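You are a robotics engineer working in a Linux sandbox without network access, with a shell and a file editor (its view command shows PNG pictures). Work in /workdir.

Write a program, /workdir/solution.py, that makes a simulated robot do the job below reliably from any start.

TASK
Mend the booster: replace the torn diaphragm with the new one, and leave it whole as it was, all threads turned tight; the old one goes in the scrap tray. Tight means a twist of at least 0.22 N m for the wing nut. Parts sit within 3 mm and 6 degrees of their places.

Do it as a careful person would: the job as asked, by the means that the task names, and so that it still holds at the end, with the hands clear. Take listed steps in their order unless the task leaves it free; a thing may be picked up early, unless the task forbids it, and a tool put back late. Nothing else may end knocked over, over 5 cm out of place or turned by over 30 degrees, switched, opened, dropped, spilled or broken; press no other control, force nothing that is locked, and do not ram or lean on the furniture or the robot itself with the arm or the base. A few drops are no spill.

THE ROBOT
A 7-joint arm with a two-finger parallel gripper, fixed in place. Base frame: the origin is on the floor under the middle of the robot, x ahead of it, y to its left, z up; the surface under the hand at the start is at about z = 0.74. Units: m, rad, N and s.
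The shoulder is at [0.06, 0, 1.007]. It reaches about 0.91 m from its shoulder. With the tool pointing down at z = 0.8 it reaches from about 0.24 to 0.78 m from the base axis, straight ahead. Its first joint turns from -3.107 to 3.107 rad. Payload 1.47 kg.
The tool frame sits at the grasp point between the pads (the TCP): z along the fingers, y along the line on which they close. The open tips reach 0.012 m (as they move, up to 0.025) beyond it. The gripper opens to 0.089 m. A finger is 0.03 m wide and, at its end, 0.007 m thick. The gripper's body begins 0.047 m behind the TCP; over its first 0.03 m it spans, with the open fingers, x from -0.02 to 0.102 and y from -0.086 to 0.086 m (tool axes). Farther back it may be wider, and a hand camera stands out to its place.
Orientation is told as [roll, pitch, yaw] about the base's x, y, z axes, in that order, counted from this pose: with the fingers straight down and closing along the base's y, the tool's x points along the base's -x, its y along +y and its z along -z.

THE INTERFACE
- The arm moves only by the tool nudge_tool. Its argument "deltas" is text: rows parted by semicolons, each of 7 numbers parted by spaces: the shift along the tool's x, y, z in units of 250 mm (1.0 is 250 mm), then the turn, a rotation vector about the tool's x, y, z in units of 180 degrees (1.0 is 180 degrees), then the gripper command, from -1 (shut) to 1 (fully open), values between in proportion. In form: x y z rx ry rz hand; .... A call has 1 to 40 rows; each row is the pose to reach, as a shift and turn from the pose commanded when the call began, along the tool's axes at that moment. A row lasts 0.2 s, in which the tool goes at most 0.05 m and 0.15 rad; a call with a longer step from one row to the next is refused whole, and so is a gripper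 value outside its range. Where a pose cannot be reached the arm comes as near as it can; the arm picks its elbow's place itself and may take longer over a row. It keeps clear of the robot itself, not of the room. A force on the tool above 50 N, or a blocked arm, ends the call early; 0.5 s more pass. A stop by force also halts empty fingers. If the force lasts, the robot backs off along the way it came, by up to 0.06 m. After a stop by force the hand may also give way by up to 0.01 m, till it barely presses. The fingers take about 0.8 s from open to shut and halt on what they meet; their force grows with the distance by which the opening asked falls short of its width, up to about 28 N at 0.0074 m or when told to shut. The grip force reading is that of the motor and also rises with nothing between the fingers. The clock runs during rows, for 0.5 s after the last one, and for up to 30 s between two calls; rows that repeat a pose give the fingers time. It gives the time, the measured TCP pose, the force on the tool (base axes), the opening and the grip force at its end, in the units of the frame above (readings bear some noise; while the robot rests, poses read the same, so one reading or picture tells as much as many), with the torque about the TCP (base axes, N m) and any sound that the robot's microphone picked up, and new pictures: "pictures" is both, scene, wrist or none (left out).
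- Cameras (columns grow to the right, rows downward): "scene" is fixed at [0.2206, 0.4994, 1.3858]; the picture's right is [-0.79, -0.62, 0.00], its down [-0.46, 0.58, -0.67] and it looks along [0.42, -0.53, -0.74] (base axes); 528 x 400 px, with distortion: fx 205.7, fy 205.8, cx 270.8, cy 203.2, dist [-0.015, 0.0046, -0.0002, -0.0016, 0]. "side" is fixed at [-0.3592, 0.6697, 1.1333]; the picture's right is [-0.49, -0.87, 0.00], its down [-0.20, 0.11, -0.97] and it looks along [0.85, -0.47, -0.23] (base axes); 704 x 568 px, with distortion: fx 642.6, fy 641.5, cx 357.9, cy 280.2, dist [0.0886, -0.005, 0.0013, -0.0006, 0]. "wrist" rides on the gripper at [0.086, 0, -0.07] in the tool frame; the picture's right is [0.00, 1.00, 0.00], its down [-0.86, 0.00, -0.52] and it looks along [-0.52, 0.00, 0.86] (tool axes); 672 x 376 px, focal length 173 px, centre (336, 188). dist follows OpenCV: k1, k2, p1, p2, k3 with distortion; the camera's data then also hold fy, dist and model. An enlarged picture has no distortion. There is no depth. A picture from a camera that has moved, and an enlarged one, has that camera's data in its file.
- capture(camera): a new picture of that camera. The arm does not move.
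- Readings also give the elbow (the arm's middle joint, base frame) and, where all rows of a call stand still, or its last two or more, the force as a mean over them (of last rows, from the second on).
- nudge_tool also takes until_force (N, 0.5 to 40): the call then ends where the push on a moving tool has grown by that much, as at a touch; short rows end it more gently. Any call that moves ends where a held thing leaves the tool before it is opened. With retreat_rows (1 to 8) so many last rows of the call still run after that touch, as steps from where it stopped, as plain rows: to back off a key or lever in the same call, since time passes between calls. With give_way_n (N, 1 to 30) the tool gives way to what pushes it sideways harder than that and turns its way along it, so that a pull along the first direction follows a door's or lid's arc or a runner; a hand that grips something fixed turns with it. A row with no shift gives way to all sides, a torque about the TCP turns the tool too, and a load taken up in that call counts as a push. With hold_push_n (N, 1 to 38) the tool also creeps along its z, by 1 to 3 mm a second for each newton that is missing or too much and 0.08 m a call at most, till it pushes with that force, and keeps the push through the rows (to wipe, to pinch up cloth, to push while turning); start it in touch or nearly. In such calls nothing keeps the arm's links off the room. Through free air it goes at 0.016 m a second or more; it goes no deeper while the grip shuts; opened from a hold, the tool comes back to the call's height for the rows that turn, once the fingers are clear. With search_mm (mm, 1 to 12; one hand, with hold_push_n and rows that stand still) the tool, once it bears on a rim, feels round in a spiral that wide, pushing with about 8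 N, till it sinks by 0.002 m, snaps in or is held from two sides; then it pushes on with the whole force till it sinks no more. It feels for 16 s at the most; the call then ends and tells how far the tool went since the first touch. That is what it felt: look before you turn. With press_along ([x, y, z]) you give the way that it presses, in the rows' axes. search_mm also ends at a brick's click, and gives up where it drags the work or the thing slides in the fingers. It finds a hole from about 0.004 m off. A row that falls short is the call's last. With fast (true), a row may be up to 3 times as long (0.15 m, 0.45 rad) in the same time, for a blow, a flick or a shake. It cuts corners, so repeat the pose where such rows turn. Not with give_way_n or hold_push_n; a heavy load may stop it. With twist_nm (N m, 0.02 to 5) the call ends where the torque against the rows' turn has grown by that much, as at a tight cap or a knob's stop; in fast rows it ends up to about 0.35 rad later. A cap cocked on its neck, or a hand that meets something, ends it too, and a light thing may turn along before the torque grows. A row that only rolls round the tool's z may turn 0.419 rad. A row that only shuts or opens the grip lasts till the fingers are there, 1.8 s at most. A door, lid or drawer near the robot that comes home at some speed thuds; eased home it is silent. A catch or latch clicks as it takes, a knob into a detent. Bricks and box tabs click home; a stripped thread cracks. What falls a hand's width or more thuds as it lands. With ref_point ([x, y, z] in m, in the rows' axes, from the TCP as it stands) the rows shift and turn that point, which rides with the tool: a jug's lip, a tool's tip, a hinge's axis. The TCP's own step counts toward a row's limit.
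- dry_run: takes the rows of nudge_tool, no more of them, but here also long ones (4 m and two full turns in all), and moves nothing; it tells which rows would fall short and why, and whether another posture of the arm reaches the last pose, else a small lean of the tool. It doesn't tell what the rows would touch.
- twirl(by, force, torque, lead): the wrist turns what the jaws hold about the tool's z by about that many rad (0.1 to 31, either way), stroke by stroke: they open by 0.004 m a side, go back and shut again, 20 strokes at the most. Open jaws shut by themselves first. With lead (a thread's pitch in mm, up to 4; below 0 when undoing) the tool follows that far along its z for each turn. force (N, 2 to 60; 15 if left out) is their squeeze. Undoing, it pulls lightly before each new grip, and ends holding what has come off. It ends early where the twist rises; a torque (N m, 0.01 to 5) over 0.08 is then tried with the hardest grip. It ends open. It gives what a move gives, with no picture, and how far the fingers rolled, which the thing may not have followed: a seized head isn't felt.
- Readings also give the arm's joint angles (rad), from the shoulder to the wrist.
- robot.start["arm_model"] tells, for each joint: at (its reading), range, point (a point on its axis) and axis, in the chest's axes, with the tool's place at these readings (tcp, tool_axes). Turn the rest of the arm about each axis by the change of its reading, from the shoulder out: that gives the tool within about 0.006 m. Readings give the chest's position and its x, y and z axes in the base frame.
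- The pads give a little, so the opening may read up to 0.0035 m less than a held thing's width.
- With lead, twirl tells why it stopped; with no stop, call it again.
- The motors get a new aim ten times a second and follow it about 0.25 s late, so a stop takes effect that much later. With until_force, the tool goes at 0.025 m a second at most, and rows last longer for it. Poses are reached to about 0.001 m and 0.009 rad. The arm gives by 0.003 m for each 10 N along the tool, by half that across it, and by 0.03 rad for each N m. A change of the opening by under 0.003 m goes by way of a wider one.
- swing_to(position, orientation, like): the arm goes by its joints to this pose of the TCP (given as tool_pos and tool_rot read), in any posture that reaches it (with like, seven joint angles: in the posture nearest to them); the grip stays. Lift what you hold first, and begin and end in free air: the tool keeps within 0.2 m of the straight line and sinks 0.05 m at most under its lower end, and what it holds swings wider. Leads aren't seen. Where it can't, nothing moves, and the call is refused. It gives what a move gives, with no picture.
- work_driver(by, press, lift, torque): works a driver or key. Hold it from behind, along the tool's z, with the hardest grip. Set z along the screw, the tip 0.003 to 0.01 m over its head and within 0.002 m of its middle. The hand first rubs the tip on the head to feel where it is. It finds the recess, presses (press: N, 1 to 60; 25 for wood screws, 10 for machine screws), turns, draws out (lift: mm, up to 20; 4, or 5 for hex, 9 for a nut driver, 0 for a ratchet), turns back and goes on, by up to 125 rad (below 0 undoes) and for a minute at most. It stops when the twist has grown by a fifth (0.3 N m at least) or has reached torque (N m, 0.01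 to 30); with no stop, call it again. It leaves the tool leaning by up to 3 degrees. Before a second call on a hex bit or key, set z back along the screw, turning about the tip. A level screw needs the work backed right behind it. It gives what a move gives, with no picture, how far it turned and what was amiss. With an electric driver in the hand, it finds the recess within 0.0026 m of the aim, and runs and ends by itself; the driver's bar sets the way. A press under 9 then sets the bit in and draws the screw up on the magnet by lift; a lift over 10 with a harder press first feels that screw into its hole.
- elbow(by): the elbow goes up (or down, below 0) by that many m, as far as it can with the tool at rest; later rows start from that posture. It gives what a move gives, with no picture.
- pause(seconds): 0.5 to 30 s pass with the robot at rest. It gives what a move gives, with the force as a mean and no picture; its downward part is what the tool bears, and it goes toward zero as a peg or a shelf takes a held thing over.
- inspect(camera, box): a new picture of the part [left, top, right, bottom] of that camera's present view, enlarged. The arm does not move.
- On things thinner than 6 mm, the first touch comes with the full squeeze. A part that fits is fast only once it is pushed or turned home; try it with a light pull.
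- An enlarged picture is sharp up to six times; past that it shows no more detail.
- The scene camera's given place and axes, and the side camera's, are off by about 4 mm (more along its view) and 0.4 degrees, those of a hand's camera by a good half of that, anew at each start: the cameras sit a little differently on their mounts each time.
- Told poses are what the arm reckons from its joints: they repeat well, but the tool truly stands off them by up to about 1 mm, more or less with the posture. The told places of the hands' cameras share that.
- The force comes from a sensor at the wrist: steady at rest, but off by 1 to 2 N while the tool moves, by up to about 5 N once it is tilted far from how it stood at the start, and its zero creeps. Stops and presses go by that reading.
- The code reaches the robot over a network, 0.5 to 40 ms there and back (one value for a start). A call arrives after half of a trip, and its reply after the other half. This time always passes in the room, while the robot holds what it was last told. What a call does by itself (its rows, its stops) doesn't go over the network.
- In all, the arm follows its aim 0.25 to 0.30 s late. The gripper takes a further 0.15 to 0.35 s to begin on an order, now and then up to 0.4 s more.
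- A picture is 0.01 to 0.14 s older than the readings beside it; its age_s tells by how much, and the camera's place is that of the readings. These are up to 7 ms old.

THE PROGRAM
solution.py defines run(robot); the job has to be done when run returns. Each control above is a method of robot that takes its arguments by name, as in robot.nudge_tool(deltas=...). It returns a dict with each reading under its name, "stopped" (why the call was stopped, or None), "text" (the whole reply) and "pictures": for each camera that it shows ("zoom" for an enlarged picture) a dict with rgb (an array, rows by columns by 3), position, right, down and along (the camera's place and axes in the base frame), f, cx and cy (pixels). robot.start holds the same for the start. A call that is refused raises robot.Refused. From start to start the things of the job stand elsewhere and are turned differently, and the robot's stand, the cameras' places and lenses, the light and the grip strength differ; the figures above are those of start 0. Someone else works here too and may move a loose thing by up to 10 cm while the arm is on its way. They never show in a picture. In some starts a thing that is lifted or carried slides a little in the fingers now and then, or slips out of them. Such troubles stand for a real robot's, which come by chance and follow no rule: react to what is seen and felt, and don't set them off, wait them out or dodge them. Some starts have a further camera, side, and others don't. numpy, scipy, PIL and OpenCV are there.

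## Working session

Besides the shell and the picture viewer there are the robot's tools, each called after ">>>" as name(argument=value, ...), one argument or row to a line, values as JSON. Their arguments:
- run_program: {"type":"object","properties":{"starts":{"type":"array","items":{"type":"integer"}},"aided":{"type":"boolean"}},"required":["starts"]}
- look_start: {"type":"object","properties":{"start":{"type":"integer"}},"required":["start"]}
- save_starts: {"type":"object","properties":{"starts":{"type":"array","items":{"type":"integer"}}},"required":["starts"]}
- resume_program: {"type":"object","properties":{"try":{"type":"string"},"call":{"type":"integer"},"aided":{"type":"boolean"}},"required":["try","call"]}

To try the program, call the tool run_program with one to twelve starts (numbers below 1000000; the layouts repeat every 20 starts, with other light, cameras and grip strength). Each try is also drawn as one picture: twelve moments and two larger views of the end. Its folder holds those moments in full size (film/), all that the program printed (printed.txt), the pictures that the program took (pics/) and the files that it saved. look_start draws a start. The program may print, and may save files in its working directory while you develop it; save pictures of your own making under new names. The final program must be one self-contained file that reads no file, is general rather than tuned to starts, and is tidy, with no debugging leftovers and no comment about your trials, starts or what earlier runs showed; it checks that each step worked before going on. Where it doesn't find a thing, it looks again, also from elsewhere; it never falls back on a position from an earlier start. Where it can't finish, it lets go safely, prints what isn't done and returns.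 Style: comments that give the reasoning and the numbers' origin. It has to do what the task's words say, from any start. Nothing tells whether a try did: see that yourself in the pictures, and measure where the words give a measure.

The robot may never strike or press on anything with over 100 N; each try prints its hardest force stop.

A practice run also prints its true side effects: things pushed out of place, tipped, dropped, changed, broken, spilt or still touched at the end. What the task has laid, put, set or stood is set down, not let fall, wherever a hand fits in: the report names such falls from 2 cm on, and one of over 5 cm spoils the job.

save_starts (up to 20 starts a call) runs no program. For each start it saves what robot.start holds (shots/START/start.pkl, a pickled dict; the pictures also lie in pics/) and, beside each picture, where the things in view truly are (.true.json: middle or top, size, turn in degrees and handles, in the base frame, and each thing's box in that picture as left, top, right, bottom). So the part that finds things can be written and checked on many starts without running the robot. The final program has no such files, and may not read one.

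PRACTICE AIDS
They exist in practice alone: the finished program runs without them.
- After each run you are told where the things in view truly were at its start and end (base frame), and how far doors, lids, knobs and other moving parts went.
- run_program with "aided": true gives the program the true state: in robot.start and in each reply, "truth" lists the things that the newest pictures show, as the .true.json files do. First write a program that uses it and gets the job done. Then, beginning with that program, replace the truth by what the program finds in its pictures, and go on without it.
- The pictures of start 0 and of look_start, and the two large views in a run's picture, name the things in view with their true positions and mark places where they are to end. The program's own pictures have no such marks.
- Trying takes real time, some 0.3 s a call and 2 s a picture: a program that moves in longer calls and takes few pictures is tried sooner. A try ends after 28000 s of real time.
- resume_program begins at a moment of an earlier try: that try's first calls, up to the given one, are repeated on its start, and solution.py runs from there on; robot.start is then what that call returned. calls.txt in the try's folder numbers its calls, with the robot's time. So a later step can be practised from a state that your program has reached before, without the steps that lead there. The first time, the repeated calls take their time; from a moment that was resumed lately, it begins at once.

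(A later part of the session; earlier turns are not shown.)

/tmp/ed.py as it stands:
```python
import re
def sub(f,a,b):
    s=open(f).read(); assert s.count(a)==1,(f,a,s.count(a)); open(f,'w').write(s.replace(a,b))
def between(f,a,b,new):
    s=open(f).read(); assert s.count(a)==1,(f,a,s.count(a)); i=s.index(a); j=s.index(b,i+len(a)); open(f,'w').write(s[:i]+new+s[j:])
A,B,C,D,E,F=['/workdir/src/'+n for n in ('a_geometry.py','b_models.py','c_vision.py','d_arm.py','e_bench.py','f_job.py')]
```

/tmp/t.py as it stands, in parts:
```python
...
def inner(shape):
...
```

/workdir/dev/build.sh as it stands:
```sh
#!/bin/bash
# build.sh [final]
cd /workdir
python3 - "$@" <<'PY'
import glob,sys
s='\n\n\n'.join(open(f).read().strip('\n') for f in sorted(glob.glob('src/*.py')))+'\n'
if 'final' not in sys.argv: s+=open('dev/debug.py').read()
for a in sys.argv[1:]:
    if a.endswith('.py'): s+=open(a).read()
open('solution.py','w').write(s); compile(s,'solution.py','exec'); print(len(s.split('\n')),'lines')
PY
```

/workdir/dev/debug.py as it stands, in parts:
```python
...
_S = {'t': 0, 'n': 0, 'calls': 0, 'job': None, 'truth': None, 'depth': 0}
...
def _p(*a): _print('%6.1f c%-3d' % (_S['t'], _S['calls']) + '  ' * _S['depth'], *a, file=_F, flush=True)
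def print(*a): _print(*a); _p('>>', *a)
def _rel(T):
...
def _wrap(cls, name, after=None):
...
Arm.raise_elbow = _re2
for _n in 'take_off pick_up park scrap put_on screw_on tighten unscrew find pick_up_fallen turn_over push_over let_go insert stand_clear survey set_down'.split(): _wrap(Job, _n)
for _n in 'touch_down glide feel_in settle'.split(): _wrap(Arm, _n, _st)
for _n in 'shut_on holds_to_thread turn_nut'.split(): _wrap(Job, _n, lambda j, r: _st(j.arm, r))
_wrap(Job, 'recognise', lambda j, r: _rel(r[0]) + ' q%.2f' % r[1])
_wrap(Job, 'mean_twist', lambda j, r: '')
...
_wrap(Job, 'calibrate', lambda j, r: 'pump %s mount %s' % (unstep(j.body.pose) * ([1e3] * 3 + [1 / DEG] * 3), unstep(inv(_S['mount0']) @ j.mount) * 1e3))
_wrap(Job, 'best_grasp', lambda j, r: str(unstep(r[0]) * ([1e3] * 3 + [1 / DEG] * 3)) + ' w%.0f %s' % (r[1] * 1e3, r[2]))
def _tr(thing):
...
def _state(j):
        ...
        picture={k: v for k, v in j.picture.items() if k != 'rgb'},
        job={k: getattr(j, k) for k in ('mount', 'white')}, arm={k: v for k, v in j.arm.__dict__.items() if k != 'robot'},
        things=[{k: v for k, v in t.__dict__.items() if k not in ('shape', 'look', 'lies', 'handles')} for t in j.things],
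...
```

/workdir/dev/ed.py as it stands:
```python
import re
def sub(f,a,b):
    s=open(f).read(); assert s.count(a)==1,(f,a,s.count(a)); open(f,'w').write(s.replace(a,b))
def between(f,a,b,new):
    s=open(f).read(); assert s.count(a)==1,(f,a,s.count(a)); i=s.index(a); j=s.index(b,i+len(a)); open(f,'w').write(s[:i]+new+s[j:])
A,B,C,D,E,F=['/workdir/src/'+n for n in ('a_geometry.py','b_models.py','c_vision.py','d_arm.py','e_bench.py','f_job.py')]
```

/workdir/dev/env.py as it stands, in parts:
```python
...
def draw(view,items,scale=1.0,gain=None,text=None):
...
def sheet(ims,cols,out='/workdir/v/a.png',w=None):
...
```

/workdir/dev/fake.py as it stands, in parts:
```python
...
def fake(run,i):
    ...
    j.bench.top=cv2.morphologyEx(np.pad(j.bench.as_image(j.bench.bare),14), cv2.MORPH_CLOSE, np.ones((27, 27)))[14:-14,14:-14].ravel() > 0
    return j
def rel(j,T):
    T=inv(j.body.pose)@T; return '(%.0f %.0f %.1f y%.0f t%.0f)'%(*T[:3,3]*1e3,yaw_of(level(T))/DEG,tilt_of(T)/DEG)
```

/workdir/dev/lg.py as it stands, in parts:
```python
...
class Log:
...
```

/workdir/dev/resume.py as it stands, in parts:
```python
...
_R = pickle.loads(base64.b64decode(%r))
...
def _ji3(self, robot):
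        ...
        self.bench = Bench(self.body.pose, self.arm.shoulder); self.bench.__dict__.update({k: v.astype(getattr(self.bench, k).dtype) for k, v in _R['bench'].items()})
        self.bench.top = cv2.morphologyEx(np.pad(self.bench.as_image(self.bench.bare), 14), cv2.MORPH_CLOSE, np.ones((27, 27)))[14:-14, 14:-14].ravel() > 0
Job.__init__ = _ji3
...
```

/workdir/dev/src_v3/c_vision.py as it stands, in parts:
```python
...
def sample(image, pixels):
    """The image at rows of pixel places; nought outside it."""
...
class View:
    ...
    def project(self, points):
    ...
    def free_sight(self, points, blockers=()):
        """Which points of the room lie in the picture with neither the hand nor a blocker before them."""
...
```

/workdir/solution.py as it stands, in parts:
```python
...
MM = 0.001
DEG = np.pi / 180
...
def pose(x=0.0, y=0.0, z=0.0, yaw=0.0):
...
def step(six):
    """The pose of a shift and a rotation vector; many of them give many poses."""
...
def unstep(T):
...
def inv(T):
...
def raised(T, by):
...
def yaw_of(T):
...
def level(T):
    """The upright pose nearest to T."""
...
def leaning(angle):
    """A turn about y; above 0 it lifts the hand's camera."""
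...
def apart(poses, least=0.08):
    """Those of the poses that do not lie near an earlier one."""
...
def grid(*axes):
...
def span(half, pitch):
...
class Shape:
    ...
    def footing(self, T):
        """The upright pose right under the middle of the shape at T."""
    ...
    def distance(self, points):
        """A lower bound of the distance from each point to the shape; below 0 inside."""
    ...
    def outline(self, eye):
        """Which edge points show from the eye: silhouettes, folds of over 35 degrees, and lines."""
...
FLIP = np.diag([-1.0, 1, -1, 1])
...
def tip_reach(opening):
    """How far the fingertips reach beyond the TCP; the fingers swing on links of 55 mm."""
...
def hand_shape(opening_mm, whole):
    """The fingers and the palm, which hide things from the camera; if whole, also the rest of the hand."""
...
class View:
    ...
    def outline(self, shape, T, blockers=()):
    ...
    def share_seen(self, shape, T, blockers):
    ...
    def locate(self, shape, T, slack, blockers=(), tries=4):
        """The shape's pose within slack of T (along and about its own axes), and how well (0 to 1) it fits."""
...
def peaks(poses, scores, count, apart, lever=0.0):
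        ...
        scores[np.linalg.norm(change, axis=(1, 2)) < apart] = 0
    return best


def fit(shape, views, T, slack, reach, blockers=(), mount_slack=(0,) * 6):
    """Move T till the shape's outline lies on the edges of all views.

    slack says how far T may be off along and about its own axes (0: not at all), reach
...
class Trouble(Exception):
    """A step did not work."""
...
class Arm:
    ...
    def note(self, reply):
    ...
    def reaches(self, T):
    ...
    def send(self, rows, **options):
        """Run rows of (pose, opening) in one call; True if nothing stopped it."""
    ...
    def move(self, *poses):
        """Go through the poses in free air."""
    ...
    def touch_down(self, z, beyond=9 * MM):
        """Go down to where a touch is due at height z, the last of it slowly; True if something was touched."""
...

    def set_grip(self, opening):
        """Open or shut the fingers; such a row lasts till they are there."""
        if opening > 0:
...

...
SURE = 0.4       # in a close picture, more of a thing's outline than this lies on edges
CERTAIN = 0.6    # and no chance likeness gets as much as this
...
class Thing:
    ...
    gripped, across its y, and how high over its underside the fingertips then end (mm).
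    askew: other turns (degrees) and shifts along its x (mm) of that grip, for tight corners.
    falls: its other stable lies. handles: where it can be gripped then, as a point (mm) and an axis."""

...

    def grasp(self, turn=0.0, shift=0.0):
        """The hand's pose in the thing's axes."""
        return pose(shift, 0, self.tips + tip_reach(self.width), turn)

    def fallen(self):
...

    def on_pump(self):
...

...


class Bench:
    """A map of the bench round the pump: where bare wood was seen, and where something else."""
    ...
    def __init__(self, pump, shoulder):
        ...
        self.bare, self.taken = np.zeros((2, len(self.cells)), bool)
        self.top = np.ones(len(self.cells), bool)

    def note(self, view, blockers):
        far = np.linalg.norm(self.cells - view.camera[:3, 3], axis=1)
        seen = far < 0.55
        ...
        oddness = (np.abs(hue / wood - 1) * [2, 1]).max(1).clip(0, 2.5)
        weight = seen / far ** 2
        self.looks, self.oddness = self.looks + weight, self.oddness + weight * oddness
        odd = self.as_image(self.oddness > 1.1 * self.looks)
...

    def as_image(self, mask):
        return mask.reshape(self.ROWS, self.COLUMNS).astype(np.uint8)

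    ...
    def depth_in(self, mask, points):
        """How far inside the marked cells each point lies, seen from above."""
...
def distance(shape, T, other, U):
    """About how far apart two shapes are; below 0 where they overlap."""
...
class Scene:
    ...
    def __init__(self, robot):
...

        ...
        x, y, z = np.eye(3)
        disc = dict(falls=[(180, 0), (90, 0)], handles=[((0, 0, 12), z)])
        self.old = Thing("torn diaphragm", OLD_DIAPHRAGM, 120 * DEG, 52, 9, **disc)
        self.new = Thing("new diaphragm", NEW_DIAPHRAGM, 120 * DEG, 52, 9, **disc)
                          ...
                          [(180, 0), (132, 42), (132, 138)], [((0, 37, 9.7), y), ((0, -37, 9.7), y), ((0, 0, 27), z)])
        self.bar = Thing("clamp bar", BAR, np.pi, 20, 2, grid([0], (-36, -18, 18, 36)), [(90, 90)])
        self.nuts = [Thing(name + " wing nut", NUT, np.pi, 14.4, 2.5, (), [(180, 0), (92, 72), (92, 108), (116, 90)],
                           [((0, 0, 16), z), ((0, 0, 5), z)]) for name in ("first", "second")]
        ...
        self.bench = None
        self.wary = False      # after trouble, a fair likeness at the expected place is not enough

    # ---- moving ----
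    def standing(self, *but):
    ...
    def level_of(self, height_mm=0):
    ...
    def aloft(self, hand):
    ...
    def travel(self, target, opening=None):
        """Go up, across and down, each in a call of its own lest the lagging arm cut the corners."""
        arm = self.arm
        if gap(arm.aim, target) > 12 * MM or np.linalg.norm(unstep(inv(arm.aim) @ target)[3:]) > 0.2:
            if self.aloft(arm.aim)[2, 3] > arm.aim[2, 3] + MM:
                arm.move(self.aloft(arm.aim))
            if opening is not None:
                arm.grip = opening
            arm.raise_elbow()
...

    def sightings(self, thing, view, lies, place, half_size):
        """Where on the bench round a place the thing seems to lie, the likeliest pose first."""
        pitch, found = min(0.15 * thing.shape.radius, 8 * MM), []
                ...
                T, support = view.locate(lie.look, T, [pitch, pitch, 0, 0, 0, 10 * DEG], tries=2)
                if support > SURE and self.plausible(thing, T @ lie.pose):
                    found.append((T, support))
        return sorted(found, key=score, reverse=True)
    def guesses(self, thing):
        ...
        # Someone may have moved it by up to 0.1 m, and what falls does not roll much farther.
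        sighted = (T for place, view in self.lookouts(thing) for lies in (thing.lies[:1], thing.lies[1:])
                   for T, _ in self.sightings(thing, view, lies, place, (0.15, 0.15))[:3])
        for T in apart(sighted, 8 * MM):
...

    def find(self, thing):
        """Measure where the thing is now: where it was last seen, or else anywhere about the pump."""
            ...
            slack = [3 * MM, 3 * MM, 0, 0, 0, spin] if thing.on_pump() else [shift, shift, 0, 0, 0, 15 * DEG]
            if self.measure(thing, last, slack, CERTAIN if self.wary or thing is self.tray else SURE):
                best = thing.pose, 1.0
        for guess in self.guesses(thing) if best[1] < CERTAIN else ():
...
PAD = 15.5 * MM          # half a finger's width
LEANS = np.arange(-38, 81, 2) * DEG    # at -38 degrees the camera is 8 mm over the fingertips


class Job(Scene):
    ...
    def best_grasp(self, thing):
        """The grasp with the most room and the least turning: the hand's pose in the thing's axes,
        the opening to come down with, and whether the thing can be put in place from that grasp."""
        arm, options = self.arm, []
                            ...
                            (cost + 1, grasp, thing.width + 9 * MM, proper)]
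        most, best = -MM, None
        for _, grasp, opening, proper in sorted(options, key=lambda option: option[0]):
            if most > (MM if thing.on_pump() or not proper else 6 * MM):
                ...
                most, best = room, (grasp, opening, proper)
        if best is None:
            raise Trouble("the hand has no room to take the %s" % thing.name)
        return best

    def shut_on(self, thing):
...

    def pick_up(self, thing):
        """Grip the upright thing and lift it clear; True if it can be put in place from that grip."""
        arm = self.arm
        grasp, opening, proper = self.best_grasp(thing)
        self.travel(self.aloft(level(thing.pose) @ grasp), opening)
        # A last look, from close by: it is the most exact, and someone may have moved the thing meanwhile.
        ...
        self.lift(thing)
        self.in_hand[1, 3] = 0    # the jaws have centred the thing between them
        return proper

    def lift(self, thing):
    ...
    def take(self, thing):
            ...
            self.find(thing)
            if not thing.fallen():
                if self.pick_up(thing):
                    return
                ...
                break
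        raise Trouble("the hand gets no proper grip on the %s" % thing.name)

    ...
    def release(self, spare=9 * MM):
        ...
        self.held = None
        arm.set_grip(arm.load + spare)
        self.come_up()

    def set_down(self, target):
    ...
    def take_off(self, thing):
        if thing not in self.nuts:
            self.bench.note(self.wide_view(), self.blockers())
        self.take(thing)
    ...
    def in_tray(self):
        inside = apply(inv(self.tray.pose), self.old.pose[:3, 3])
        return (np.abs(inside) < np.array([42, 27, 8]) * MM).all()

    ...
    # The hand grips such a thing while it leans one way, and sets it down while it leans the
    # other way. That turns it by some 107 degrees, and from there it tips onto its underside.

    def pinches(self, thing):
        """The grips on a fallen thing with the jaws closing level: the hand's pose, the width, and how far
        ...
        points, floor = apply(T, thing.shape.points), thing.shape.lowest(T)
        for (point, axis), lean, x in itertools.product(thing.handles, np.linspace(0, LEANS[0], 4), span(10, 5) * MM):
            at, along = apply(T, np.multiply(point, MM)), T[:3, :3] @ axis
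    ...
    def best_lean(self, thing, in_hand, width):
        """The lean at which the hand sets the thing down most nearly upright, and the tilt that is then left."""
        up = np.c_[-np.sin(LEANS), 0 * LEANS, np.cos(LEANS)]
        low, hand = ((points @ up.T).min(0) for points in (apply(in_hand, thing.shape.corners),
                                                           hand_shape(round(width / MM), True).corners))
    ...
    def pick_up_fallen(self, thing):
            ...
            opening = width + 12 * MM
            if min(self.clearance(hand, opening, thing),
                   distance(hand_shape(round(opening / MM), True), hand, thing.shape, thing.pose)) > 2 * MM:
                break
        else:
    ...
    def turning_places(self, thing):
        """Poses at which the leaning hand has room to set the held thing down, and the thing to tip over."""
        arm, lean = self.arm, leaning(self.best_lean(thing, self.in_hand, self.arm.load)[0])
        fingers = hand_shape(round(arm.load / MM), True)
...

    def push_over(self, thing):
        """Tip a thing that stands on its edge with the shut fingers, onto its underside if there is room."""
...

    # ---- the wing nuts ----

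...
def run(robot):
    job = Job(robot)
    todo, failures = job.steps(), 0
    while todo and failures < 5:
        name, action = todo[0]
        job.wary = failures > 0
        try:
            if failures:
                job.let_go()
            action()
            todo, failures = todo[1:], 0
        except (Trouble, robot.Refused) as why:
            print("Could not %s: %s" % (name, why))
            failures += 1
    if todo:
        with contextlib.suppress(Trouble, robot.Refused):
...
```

View /workdir/v/a.png

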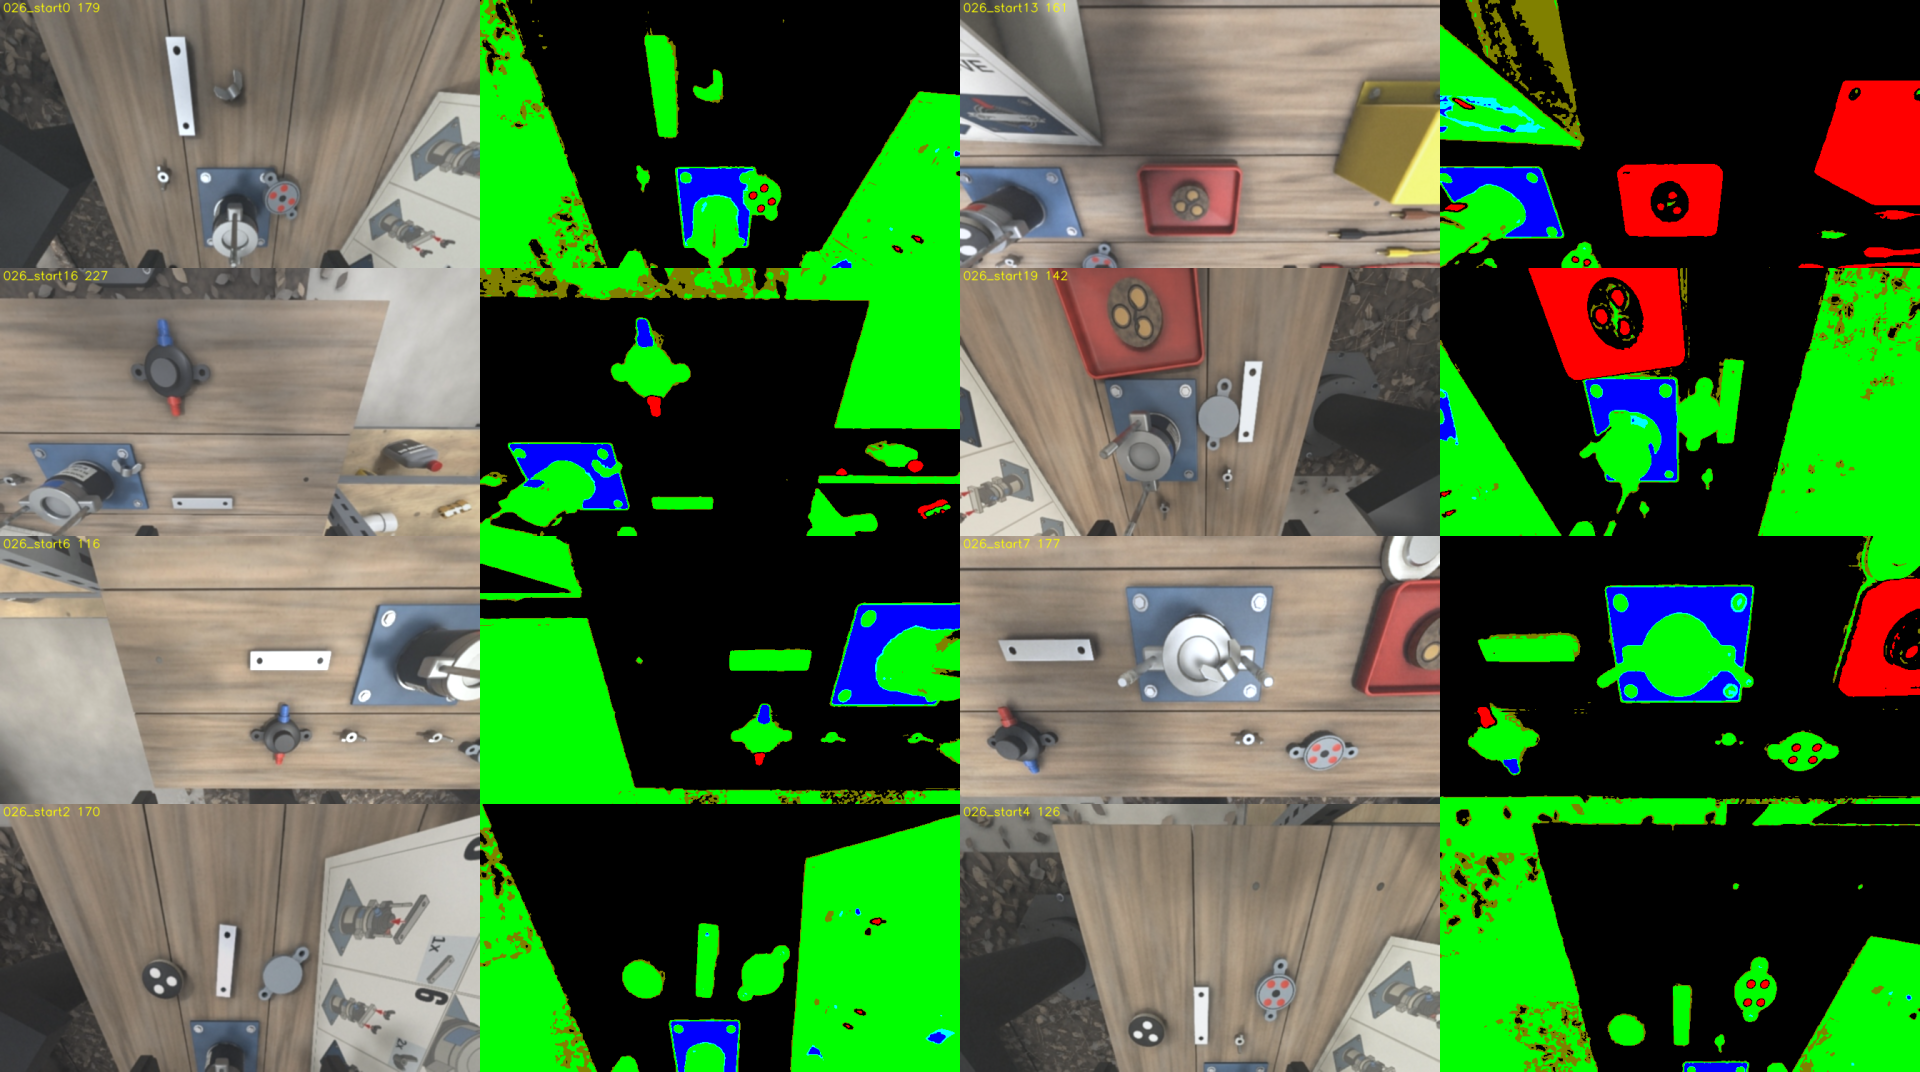

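```bash
cd /workdir; export OMP_NUM_THREADS=1; cat > /tmp/h2.py <<'EOF'
exec(open('/workdir/dev/fake.py').read())
import collections
NM={'NEW_DIAPHRAGM':'diaphragm','PLATE':'valve plate','HEAD':'pump head','BAR':'clamp bar','NUT':'wing nut'}
res=collections.defaultdict(list)
for d in sorted(glob.glob('/workdir/runs/02[246]_*')+glob.glob('/workdir/runs/018_*')):
    run=os.path.basename(d)
    try: g=Log(run); j=fake(run,1)
    except Exception as e: continue
    b=j.bench; woods=[]
    for n,e in g.v.items():
        if e[2]['f']<180 and n>1 and n<12:
            v=g.view(n); seen=v.free_sight(b.cells,j.blockers())&b.near
            lg=np.log(sample(v.smooth,v.project(b.cells[seen])[:,None])[:,0]+5); woods.append(np.median(np.diff(lg,axis=1),axis=0).sum())
    wood=woods[-1]; v=None
    for e in g.L:
        if e[0]!='locate' or e[2] not in NM or e[5]<0.4 or g.v[e[1]][2]['f']<200: continue
        if v is None or v.n!=e[1]: v=g.view(e[1]); v.n=e[1]
        if not v.truth: continue
        sh=globals()[e[2]]; p=apply(e[4],sh.points); inner=0.7*p+0.3*p.mean(0); seen=v.free_sight(inner,g.blockers(e))
        if seen.sum()<5: continue
        r,_,bl=np.log(sample(v.smooth,v.project(inner[seen])[:,None])[:,0]+5).T
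        share=(np.abs(bl-r-wood-0.25)<0.14).mean()
        c=apply(e[4],[0,0,sh.corners[:,2].max()/2]); dd=min([np.linalg.norm(c-t['centre']) for t in v.truth if t['name']==NM[e[2]]]+[1])
        onp=c[2]>0.79
        res[e[2],'true' if dd<0.006 else 'false' if dd>0.03 else 'near',onp].append((share,e[5],run,e[1]))
for k in sorted(res):
    a=np.array([r[:2] for r in res[k]]); print(k,len(a),'share pct',np.percentile(a[:,0],[0,2,10,50,90,98]).round(2),'q',np.percentile(a[:,1],[10,50,90,100]).round(2), [r[2:] for r in sorted(res[k])[:2]] if k[1]=='true' else '')
EOF
timeout 560 python3 /tmp/h2.py
```

```text
('BAR', 'false', np.False_) 806 share pct [0.   0.   0.   0.   0.21 0.68] q [0.43 0.53 0.68 0.95] 
('BAR', 'false', np.True_) 33 share pct [0.   0.   0.   0.16 0.56 0.67] q [0.42 0.45 0.52 0.62] 
('BAR', 'near', np.False_) 16 share pct [0.05 0.09 0.21 1.   1.   1.  ] q [0.48 0.61 0.85 0.99] 
('BAR', 'near', np.True_) 3 share pct [1. 1. 1. 1. 1. 1.] q [0.41 0.41 0.5  0.52] 
('BAR', 'true', np.False_) 170 share pct [0.41 0.87 0.98 1.   1.   1.  ] q [0.65 0.8  0.87 0.93] [('022_start45', 21), ('022_start38', 21)]
('BAR', 'true', np.True_) 310 share pct [0.96 0.97 0.97 1.   1.   1.  ] q [0.82 0.86 0.9  0.93] [('022_start39', 57), ('018_start31', 20)]
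('HEAD', 'false', np.False_) 144 share pct [0.   0.   0.   0.   0.29 0.87] q [0.41 0.43 0.47 0.55] 
('HEAD', 'false', np.True_) 4 share pct [0.13 0.13 0.13 0.16 0.18 0.18] q [0.42 0.43 0.45 0.45] 
('HEAD', 'near', np.False_) 3 share pct [0.75 0.75 0.76 0.81 0.82 0.82] q [0.44 0.45 0.45 0.45] 
('HEAD', 'true', np.False_) 185 share pct [0.61 0.76 0.81 0.81 0.82 0.83] q [0.67 0.73 0.78 0.82] [('026_start13', 199), ('026_start13', 194)]
('HEAD', 'true', np.True_) 285 share pct [0.78 0.78 0.78 0.79 0.81 0.81] q [0.73 0.77 0.81 0.84] [('026_start13', 216), ('022_start45', 52)]
('NEW_DIAPHRAGM', 'false', np.False_) 342 share pct [0.   0.   0.   0.04 0.97 1.  ] q [0.43 0.55 0.65 0.74] 
('NEW_DIAPHRAGM', 'false', np.True_) 43 share pct [0.9  0.98 1.   1.   1.   1.  ] q [0.41 0.49 0.55 0.61] 
('NEW_DIAPHRAGM', 'near', np.False_) 7 share pct [1. 1. 1. 1. 1. 1.] q [0.46 0.5  0.55 0.57] 
('NEW_DIAPHRAGM', 'true', np.False_) 162 share pct [0.7  0.86 0.99 1.   1.   1.  ] q [0.62 0.71 0.8  0.94] [('026_start19', 365), ('026_start19', 61)]
('NEW_DIAPHRAGM', 'true', np.True_) 118 share pct [0.95 0.97 0.99 1.   1.   1.  ] q [0.81 0.86 0.92 0.94] [('022_start39', 42), ('024_start48', 40)]
('NUT', 'false', np.False_) 2223 share pct [0.   0.   0.   0.65 1.   1.  ] q [0.41 0.45 0.53 0.98] 
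('NUT', 'false', np.True_) 46 share pct [0.08 0.26 0.57 1.   1.   1.  ] q [0.4  0.44 0.49 0.51] 
('NUT', 'near', np.False_) 80 share pct [0.13 0.16 0.3  0.82 0.98 1.  ] q [0.41 0.48 0.69 0.79] 
('NUT', 'true', np.False_) 371 share pct [0.38 0.71 0.83 0.95 1.   1.  ] q [0.59 0.71 0.77 0.82] [('026_start4', 245), ('022_start38', 64)]
('NUT', 'true', np.True_) 544 share pct [0.67 0.69 0.77 0.96 1.   1.  ] q [0.73 0.8  0.85 0.89] [('022_start39', 65), ('022_start43', 15)]
('PLATE', 'false', np.False_) 1199 share pct [0.   0.   0.   0.   0.32 1.  ] q [0.42 0.54 0.69 0.86] 
('PLATE', 'false', np.True_) 20 share pct [0.37 0.38 0.44 1.   1.   1.  ] q [0.46 0.53 0.58 0.62] 
('PLATE', 'near', np.False_) 19 share pct [0.67 0.67 0.67 0.7  0.76 0.92] q [0.47 0.55 0.62 0.63] 
('PLATE', 'true', np.False_) 241 share pct [0.58 0.66 0.69 0.72 0.96 1.  ] q [0.61 0.78 0.84 0.9 ] [('026_start2', 174), ('026_start0', 180)]
('PLATE', 'true', np.True_) 279 share pct [0.68 0.68 0.69 0.76 0.77 0.77] q [0.78 0.82 0.85 0.89] [('024_start50', 28), ('024_start48', 48)]
```

```bash
cd /workdir; export OMP_NUM_THREADS=1; cat > /tmp/h3.py <<'EOF'
exec(open('/workdir/dev/fake.py').read())
ims=[]
for a in sys.argv[1:]:
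    run,n=a.split(':'); n=int(n); g=Log(run); j=fake(run,1); b=j.bench; woods=[]
    for k,e in g.v.items():
        if e[2]['f']<180 and k>1 and k<12:
            v=g.view(k); seen=v.free_sight(b.cells,j.blockers())&b.near
            lg=np.log(sample(v.smooth,v.project(b.cells[seen])[:,None])[:,0]+5); woods.append(np.median(np.diff(lg,axis=1),axis=0).sum())
    v=g.view(n); lg=np.log(v.smooth+5); d=lg[...,2]-lg[...,0]-woods[-1]; print(a,np.round(woods,3),v.smooth.reshape(-1,3).max(0))
    col=np.zeros(d.shape+(3,),'u1'); col[d>0.07]=(0,128,128); col[d>0.11]=(0,255,0); col[d>0.39]=(255,255,0); col[d>0.44]=(255,0,0); col[d<-0.2]=(0,0,255)
    ims+=[draw(v,[],text=a),col]
sheet(ims,4,w=480)
EOF
python3 /tmp/h3.py 022_start45:21 022_start38:21 022_start38:64 026_start4:245 026_start19:365 026_start2:174
```

```text
022_start45:21 [-0.265 -0.262 -0.265] [234.9356 256.9953 276.4548]
022_start38:21 [-0.284 -0.28  -0.282] [273.6071 253.9633 223.9247]
022_start38:64 [-0.284 -0.28  -0.282] [289.048  253.9487 223.9231]
026_start4:245 [-0.209 -0.211 -0.208] [252.644  254.8794 257.177 ]
026_start19:365 [-0.282 -0.28  -0.279] [198.8221 196.6273 192.5272]
026_start2:174 [-0.203 -0.204 -0.205] [216.6125 169.7011 178.0962]
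```

View /workdir/v/a.png

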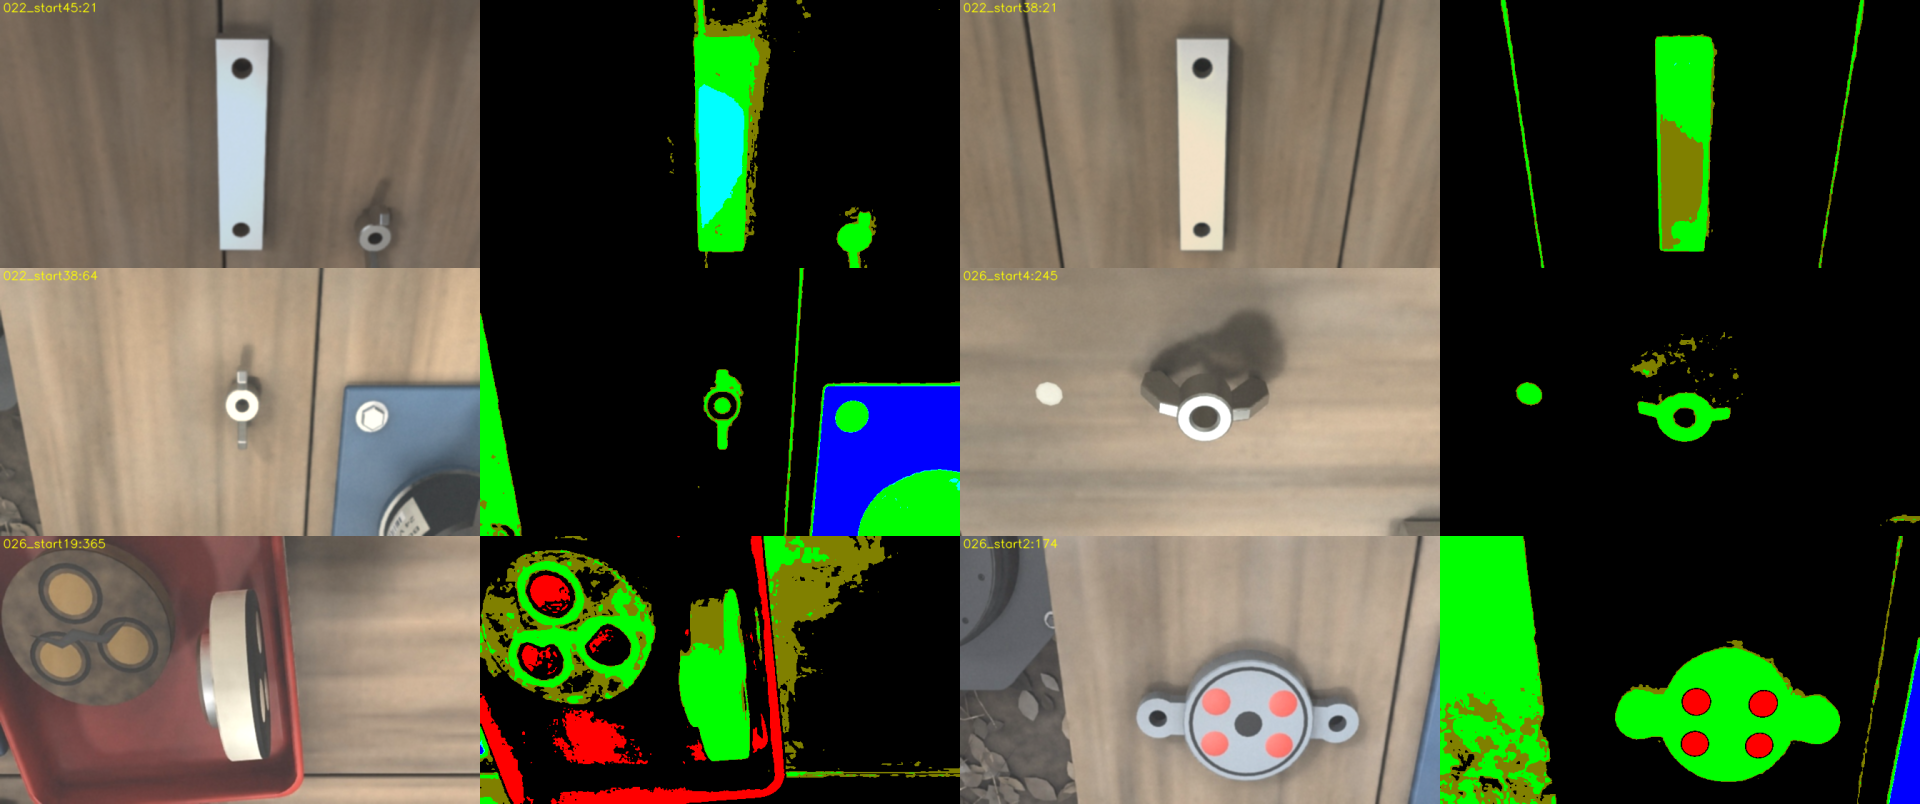

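```bash
cd /workdir; cp -r src dev/src_v4; cp solution.py dev/final_v4.py
cat > /tmp/e2.py <<'EOF'
exec(open('/workdir/dev/ed.py').read())
# ---- bench: grey patches
sub(E,'''        self.top = np.ones(len(self.cells), bool)

''','''        self.top = np.ones(len(self.cells), bool)
        self.wood = 0.0    # the logarithm of its blue over its red

''')
sub(E,'''        weight = seen / far ** 2
''','''        weight, self.wood = seen / far ** 2, wood.sum()
''')
sub(E,'''    def as_image(self, mask):
''','''    def grey(self, view, points):
        """Which points look grey, as all parts but the torn diaphragm do.

        In the logarithm of blue over red, they are 0.15 to 0.3 above the wood, and the pump's foot is 0.5."""
        r, _, b = np.log(sample(view.smooth, view.project(points)[:, None])[:, 0] + 5).T
        return np.abs(b - r - self.wood - 0.25) < 0.14

    def patches(self, view, blockers):
        """The cells of each grey patch that has newly appeared on the bench or on the pump's foot."""
        above = self.cells + [0, 0, 7 * MM]
        clutter = cv2.dilate(self.as_image((self.looks > 0) & ~self.bare | ~self.top), np.ones((5, 5))).ravel()
        new = (clutter == 0) & self.grey(view, above)
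        new[new] = view.free_sight(above[new], blockers)
        # What is narrower than two cells is a gap between planks or the rim of a known thing.
        count, labels = cv2.connectedComponents(cv2.erode(self.as_image(new), np.ones((2, 2))))
        middles = self.cells - apply(self.origin, [self.CELL / 2, self.CELL / 2, 0]) + self.origin[:3, 3]
        return [middles[labels.ravel() == k] for k in range(1, count)]

    def as_image(self, mask):
''')
sub(E,'''        self.wary = False      # after trouble, a fair likeness at the expected place is not enough
''','''        self.setbacks = 0      # how often the present step has failed
''')
sub(E,'''            if self.measure(thing, last, slack, CERTAIN if self.wary or thing is self.tray else SURE):
''','''            # After trouble, a fair likeness at the expected place is not enough.
            if self.measure(thing, last, slack, CERTAIN if self.setbacks or thing is self.tray else SURE):
''')
sub(E,'''    def sightings(self, thing, view, lies, place, half_size):
''','''    def filled(self, thing, T, view):
        """How far (0 to 1) the inside of the outline looks like a part, and not like wood or the pump's foot."""
        points = apply(T, thing.shape.points)
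        inner = 0.7 * points + 0.3 * points.mean(0)
        inner = inner[view.free_sight(inner, self.around(thing, T))]
        if thing in (self.old, self.tray) or not len(inner):
            return 1.0
        return np.interp(self.bench.grey(view, inner).mean(), [0.2, 0.45], [0, 1])

    def sightings(self, thing, view, lies, place, half_size):
''')
between(E,'''        sighted = (T for place, view in self.lookouts(thing) for lies in (thing.lies[:1], thing.lies[1:])
''','''    def find(self, thing):''','''        for T in apart((T for lookout in self.lookouts(thing) for T in self.leads(thing, *lookout)), 8 * MM):
            yield T, anyhow, thing.lies

    def leads(self, thing, place, view):
        """Where a picture of the bench suggests the thing: at new grey patches, and then by its outline."""
        if thing not in (self.old, self.tray):
            area = ConvexHull(thing.shape.corners[:, :2]).volume / Bench.CELL ** 2
            patches = self.bench.patches(view, self.blockers(thing))
            for cells in sorted(patches, key=lambda cells: abs(np.log(2 * len(cells) / area)))[:3]:
                yield pose(*(cells.min(0) + cells.max(0)) / 2)
        for lies in thing.lies[:1], thing.lies[1:]:
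            sighted = self.sightings(thing, view, lies, place, (0.15, 0.15))
            yield from [T for T, _ in sighted if self.filled(thing, T, view) > 0][:3]

    def recognise(self, thing, place, slack, lies):
        """Look closely at a place for the thing in any of those lies; gives its pose and how well that fits."""
        if not self.go_over(thing, place):
            return place, 0.0
        views, around, found = [self.close_view(thing.shape, place, 20 * MM)], self.around(thing, place), []

        def judged(lie, T, support, *_):
            # A small piece of an outline fits almost anywhere.
            seen = min(view.share_seen(lie.look, T, around) for view in views)
            # In a single picture, a highlight can give bright metal any colour.
            filled = max(0.6 * (len(views) == 1), *(self.filled(thing, T @ lie.pose, view) for view in views))
            return T, support * min(seen / 0.6, 1) * filled * self.plausible(thing, T @ lie.pose), lie

        for lie in lies:
            found.append(judged(lie, *views[0].locate(lie.look, place, np.minimum(slack, lie.period / 2), around)))
            if found[0][1] > CERTAIN or thing is self.tray:
                return found[0][:2]
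        if max(map(score, found)) < CERTAIN:    # it may lie on the pump's foot or in the tray, or lean on something
            askew = [10 * MM, 10 * MM, 7 * MM, 24 * DEG, 24 * DEG, 15 * DEG]
            found += [judged(lie, *views[0].locate(lie.look, raised(T, 4 * MM), askew, around))
                      for T, support, lie in sorted(found, key=score)[-2:] if support > SURE / 2]
        T, support, lie = max(found, key=score)
        # One picture tells little about depth and tilt, so a second one from another side has to agree.
        if support < SURE or not self.go_over(thing, T @ lie.pose, np.pi / 2):
            return T @ lie.pose, 0.0
        views.append(self.close_view(thing.shape, T @ lie.pose, 10 * MM))
        near = [5 * MM] * 3 + [7 * DEG] * 3
        T, support, _ = max((judged(lie, *fit(lie.look, views, U, near, 3 * MM, around))
                             for U in (T, views[1].locate(lie.look, T, near, around)[0])), key=score)
        return T @ lie.pose, support

''')
sub(E,'''            yield from [T for T, _ in sighted if self.filled(thing, T, view) > 0][:3]
''','''            yield from [T for T, _ in sighted if self.filled(thing, T, view) > 0][:3]
''')
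# sightings give poses of the lie's footing; the fill test wants the thing's own pose
sub(E,'''        for lies in thing.lies[:1], thing.lies[1:]:
            sighted = self.sightings(thing, view, lies, place, (0.15, 0.15))
            yield from [T for T, _ in sighted if self.filled(thing, T, view) > 0][:3]
''','''        for lies in thing.lies[:1], thing.lies[1:]:
            yield from (T for T, _ in self.sightings(thing, view, lies, place, (0.15, 0.15))[:3])
''')
sub(E,'''                if support > SURE and self.plausible(thing, T @ lie.pose):
''','''                if support > SURE and self.plausible(thing, T @ lie.pose) and self.filled(thing, T @ lie.pose, view):
''')
sub(E,'''        self.wood = 0.0    # the logarithm of its blue over its red
''','''        self.wood = None    # the logarithm of its blue over its red
''')
sub(E,'''        if thing in (self.old, self.tray) or not len(inner):
''','''        if thing in (self.old, self.tray) or self.bench.wood is None or not len(inner):
''')
# ---- grips
sub(E,"askew: other turns (degrees) and shifts along its x (mm) of that grip, for tight corners.","askew: other turns (degrees) and shifts along the pads (mm) of that grip, for tight corners.")
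sub(E,"        return pose(shift, 0, self.tips + tip_reach(self.width), turn)\n","        return pose(0, 0, self.tips + tip_reach(self.width), turn) @ pose(shift)\n")
sub(E,"        disc = dict(falls=[(180, 0), (90, 0)], handles=[((0, 0, 12), z)])\n","        disc = dict(askew=grid(range(0, 180, 15), (-9, 9)), falls=[(180, 0), (90, 0)], handles=[((0, 0, 12), z)])\n")
sub(E,'''grid([0], (-36, -18, 18, 36)), [(90, 90)])
''','''grid([0], (-36, -18, 18, 36)), [(90, 90)],
                         [(point, x) for point in grid((0, -25, 25), (-10, 10), [5])])
''')
sub(F,'''LEANS = np.arange(-38, 81, 2) * DEG    # at -38 degrees the camera is 8 mm over the fingertips
''','''DIP = -38                # degrees; leaning this far, the hand has its camera 8 mm over the fingertips
# How the hand may lean to set a thing down: about its y, or about its x till the knuckles come near the bench.
LEANS = step(np.radians([(0, 0, 0, 0, angle, 0) for angle in range(DIP, 81, 2)]
                        + [(0, 0, 0, angle, 0, 0) for angle in (-45, 45)]))
''')
sub(F,"np.linspace(0, LEANS[0], 4), span(10, 5) * MM):","np.linspace(0, DIP * DEG, 4), span(10, 5) * MM):")
sub(F,"        up = np.c_[-np.sin(LEANS), 0 * LEANS, np.cos(LEANS)]\n","        up = LEANS[:, 2, :3]\n")
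sub(F,"arm, lean = self.arm, leaning(self.best_lean(thing, self.in_hand, self.arm.load)[0])","arm, lean = self.arm, self.best_lean(thing, self.in_hand, self.arm.load)[0]")
sub(F,'''        arm.set_grip(arm.load + spare)
        self.come_up()
''','''        if abs(arm.aim[2, 1]) > 0.5:    # one finger is under the thing and near the bench; it is drawn out lengthwise
            arm.set_grip(arm.load + 7 * MM)
            arm.move(arm.aim @ pose(z=12 * MM))
        else:
            arm.set_grip(arm.load + spare)
        self.come_up()
''')
sub(F,'''    # other way. That turns it by some 107 degrees, and from there it tips onto its underside.
''','''    # other way. That turns it by some 107 degrees, and from there it tips onto its underside.
    # The bar on its edge is leant sideways by 45 degrees; it loses its balance at 27.
''')
sub(F,'''        the opening to come down with, and whether the thing can be put in place from that grasp."""''','''        the opening to come down with, and whether the thing can be put in place from that grasp; or None."""''')
sub(F,'''        most, best = -MM, None
''','''        most, best = (-MM if thing.on_pump() else max(self.least_room() - 5 * MM, -MM)), None
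''')
sub(F,'''        if best is None:
            raise Trouble("the hand has no room to take the %s" % thing.name)
        return best
''','''        return best

    def least_room(self):
        """The room to leave round the fingers; more after each setback, for a fall may have shifted the neighbours."""
        return 2 * MM * max(self.setbacks, 1)
''')
sub(F,'''    def pick_up(self, thing):
        """Grip the upright thing and lift it clear; True if it can be put in place from that grip."""
        arm = self.arm
        grasp, opening, proper = self.best_grasp(thing)
''','''    def pick_up(self, thing, grasp, opening):
        """Grip the upright thing and lift it clear."""
        arm = self.arm
''')
sub(F,'''between them
        return proper
''','''between them
''')
between(F,'''            if not thing.fallen():
                if self.pick_up(thing):''','''        raise Trouble("the hand gets no proper grip''','''            grasp, opening, proper = not thing.fallen() and self.best_grasp(thing) or [None] * 3
            if grasp is not None:
                self.pick_up(thing, grasp, opening)
                if proper:
                    return
                self.park(thing)
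            elif thing.fallen() and self.pick_up_fallen(thing):
                self.turn_over(thing)
            else:
                self.drag_out(thing)
''')
sub(F,"hand, thing.shape, thing.pose)) > 2 * MM:","hand, thing.shape, thing.pose)) > 2 * MM:")
sub(F,'''            if min(self.clearance(hand, opening, thing),
                   distance(hand_shape(round(opening / MM), True), hand, thing.shape, thing.pose)) > 2 * MM:
''','''            if (distance(hand_shape(round(opening / MM), True), hand, thing.shape, thing.pose) > 2 * MM
                    and self.clearance(hand, opening, thing) > self.least_room()):
''')
between(F,'''    def push_over(self, thing):''','''    # ---- the wing nuts ----''','''    def ways_out(self, thing):
        """Shifts that take a thing along the bench past everything else, those that end in most room first."""
        points, others, ways = apply(thing.pose, thing.shape.points), self.standing(thing), []
        on_rim = abs(thing.pose[2, 2]) < 0.35 and thing not in self.nuts

        def rooms(shift):
            return np.array([distance(thing.shape, pose(*shift) @ thing.pose, t.shape, t.pose) for t in others])

        least = np.minimum(rooms(np.zeros(3)), 3 * MM) - 2.5 * MM
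        for angle in span(180, 20)[1:] * DEG:
            way = np.array([np.cos(angle), np.sin(angle), 0])
            if on_rim and abs(way @ thing.pose[:3, 2]) < 0.95:    # it is to tip over, not to roll away
                continue
            for length in np.arange(0.01, 0.105, 0.01):
                room = rooms(length * way)
                if (room < least).any():
                    break
                room = min(room.min(), self.bench.depth_in(self.bench.bare, points + length * way).min(), 40 * MM)
                if room > 8 * MM and length > 0.025:
                    ways.append((length * way, room - 0.1 * length))
        return [shift for shift, _ in sorted(ways, key=score, reverse=True)]

    def drag_out(self, thing):
        """Draw a thing that the hand has no room to grip into the open, under the shut fingertips."""
        arm, points = self.arm, apply(thing.pose, thing.shape.points)
        middle = thing.shape.footing(thing.pose)[:3, 3]
        for shift in self.ways_out(thing)[:12] if middle[2] < self.level_of(20) else ():
            # Pulled by a point ahead of its middle, the thing follows straight.
            spot = (middle + points[(points @ shift).argmax()]) / 2
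            spot[2] = points[np.linalg.norm((points - spot)[:, :2], axis=1) < PAD, 2].max(initial=middle[2])
            for lean, yaw in grid((0, -15, -30), span(180, 30)[1:]) * DEG:
                start = pose(*spot, yaw_of(self.body.pose) + yaw) @ leaning(lean) @ pose(PAD * np.sin(-lean), 0, tip_reach(0))
                end = pose(*shift) @ start
                if all(arm.reaches(T) and arm.reaches(self.aloft(level(T))) and self.clearance(T, 0, thing) > 3 * MM
                       for T in (start, pose(*shift / 2) @ start, end)):
                    self.travel(self.aloft(level(start)), 0.0)
                    arm.move(self.aloft(start))
                    arm.move(raised(start, 20 * MM))
                    if arm.touch_down(start[2, 3] + 3 * MM, beyond=12 * MM):
                        arm.slide(shift)
                        thing.pose = pose(*shift) @ thing.pose
                    self.come_up()
                    return
        raise Trouble("the hand has no room to take the %s" % thing.name)

''')
sub(D,'''    def set_grip(self, opening):
''','''    def slide(self, shift):
        """Move sideways, slowly, bearing lightly on what is under the fingertips."""
        down = (self.aim @ FLIP)[:3, :3].T @ [0, 0, -1]
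        rows = [(pose(*shift * share) @ self.aim, self.grip) for share in np.linspace(-0.2, 1, 38).clip(0, 1)]
        self.send(rows, hold_push_n=5, press_along=down.tolist())
        self.aim = self.pose

    def set_grip(self, opening):
''')
sub(F,'''        arm = self.arm
        self.take(thing)
        self.find(self.tray)
''','''        arm = self.arm
        if self.setbacks > 2 and thing.pose is not None and self.in_tray():    # it fell in, and lies too awkwardly
            return
        self.take(thing)
        self.find(self.tray)
''')
sub(F,'''        inside = apply(inv(self.tray.pose), self.old.pose[:3, 3])
''','''        inside = (inv(self.tray.pose) @ self.old.shape.footing(self.old.pose))[:3, 3]
''')
sub(F,'''    todo, failures = job.steps(), 0
    while todo and failures < 5:
        name, action = todo[0]
        job.wary = failures > 0
        try:
            if failures:
                job.let_go()
            action()
            todo, failures = todo[1:], 0
        except (Trouble, robot.Refused) as why:
            print("Could not %s: %s" % (name, why))
            failures += 1
''','''    todo = job.steps()
    while todo and job.setbacks < 6:
        name, action = todo[0]
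        try:
            if job.setbacks:
                job.let_go()
            action()
            todo, job.setbacks = todo[1:], 0
        except (Trouble, robot.Refused) as why:
            print("Could not %s: %s" % (name, why))
            job.setbacks += 1
''')
sub(F,'''        if thing not in self.nuts:
            self.bench.note(''','''        if thing not in self.nuts and not self.setbacks:
            self.bench.note(''')
G='/workdir/dev/debug.py'
sub(G,"turn_over push_over","turn_over drag_out")
sub(G,"lambda j, r: str(unstep(r[0]) * ([1e3] * 3 + [1 / DEG] * 3)) + ' w%.0f %s' % (r[1] * 1e3, r[2]))","lambda j, r: r and str(unstep(r[0]) * ([1e3] * 3 + [1 / DEG] * 3)) + ' w%.0f %s' % (r[1] * 1e3, r[2]))")
sub(G,"'touch_down glide feel_in settle'","'touch_down glide feel_in settle slide'")
sub(G,"job={k: getattr(j, k) for k in ('mount', 'white')},","job={k: getattr(j, k) for k in ('mount', 'white')}, wood=j.bench and j.bench.wood,")
sub(G,"_wrap(Job, 'recognise', lambda j, r: _rel(r[0]) + ' q%.2f' % r[1])","""def _trel(j, thing):
    nm = {'new diaphragm': 'diaphragm'}.get(thing.name, 'wing nut' if 'nut' in thing.name else thing.name)
    return ' truth ' + ' '.join('%s t%s' % ((apply(inv(j.body.pose), t['centre']) * 1e3).round(), t.get('tilt')) for t in _S['truth'] or [] if t['name'] == nm and 'centre' in t)
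_rec = Job.recognise
def _rec2(j, thing, *a): _S['thing'] = thing; return _rec(j, thing, *a)
Job.recognise = _rec2
_wrap(Job, 'recognise', lambda j, r: _rel(r[0]) + ' mid%s q%.2f' % ((apply(inv(j.body.pose) @ r[0], [0, 0, _S['thing'].shape.corners[:, 2].max() / 2]) * 1e3).round(), r[1]) + _trel(j, _S['thing']))
_pa = Bench.patches
def _pa2(b, view, blockers):
    r = _pa(b, view, blockers); _p('patches v%d' % view.n, [(len(c), (apply(inv(_S['job'].body.pose), c.mean(0))[:2] * 1e3).round().tolist()) for c in r]); return r
Bench.patches = _pa2""")
sub('/workdir/dev/resume.py',"        self.bench.top = cv2","        self.bench.wood = _R.get('wood', -0.22)\n        self.bench.top = cv2")
sub('/workdir/dev/fake.py',"    return j\n","""    j.bench.wood=R.get('wood')
    if j.bench.wood is None:
        g=Log(run); k=[k for k,e in g.v.items() if e[2]['f']<180 and 1<k<12][-1]; v=g.view(k); b=j.bench; seen=v.free_sight(b.cells,j.blockers())&b.near
        b.wood=np.median(np.diff(np.log(sample(v.smooth,v.project(b.cells[seen])[:,None])[:,0]+5),axis=1),axis=0).sum()
    return j
""")
EOF
python3 /tmp/e2.py && dev/build.sh && grep -n "wary" src/*.py
```

```text
1946 lines
```

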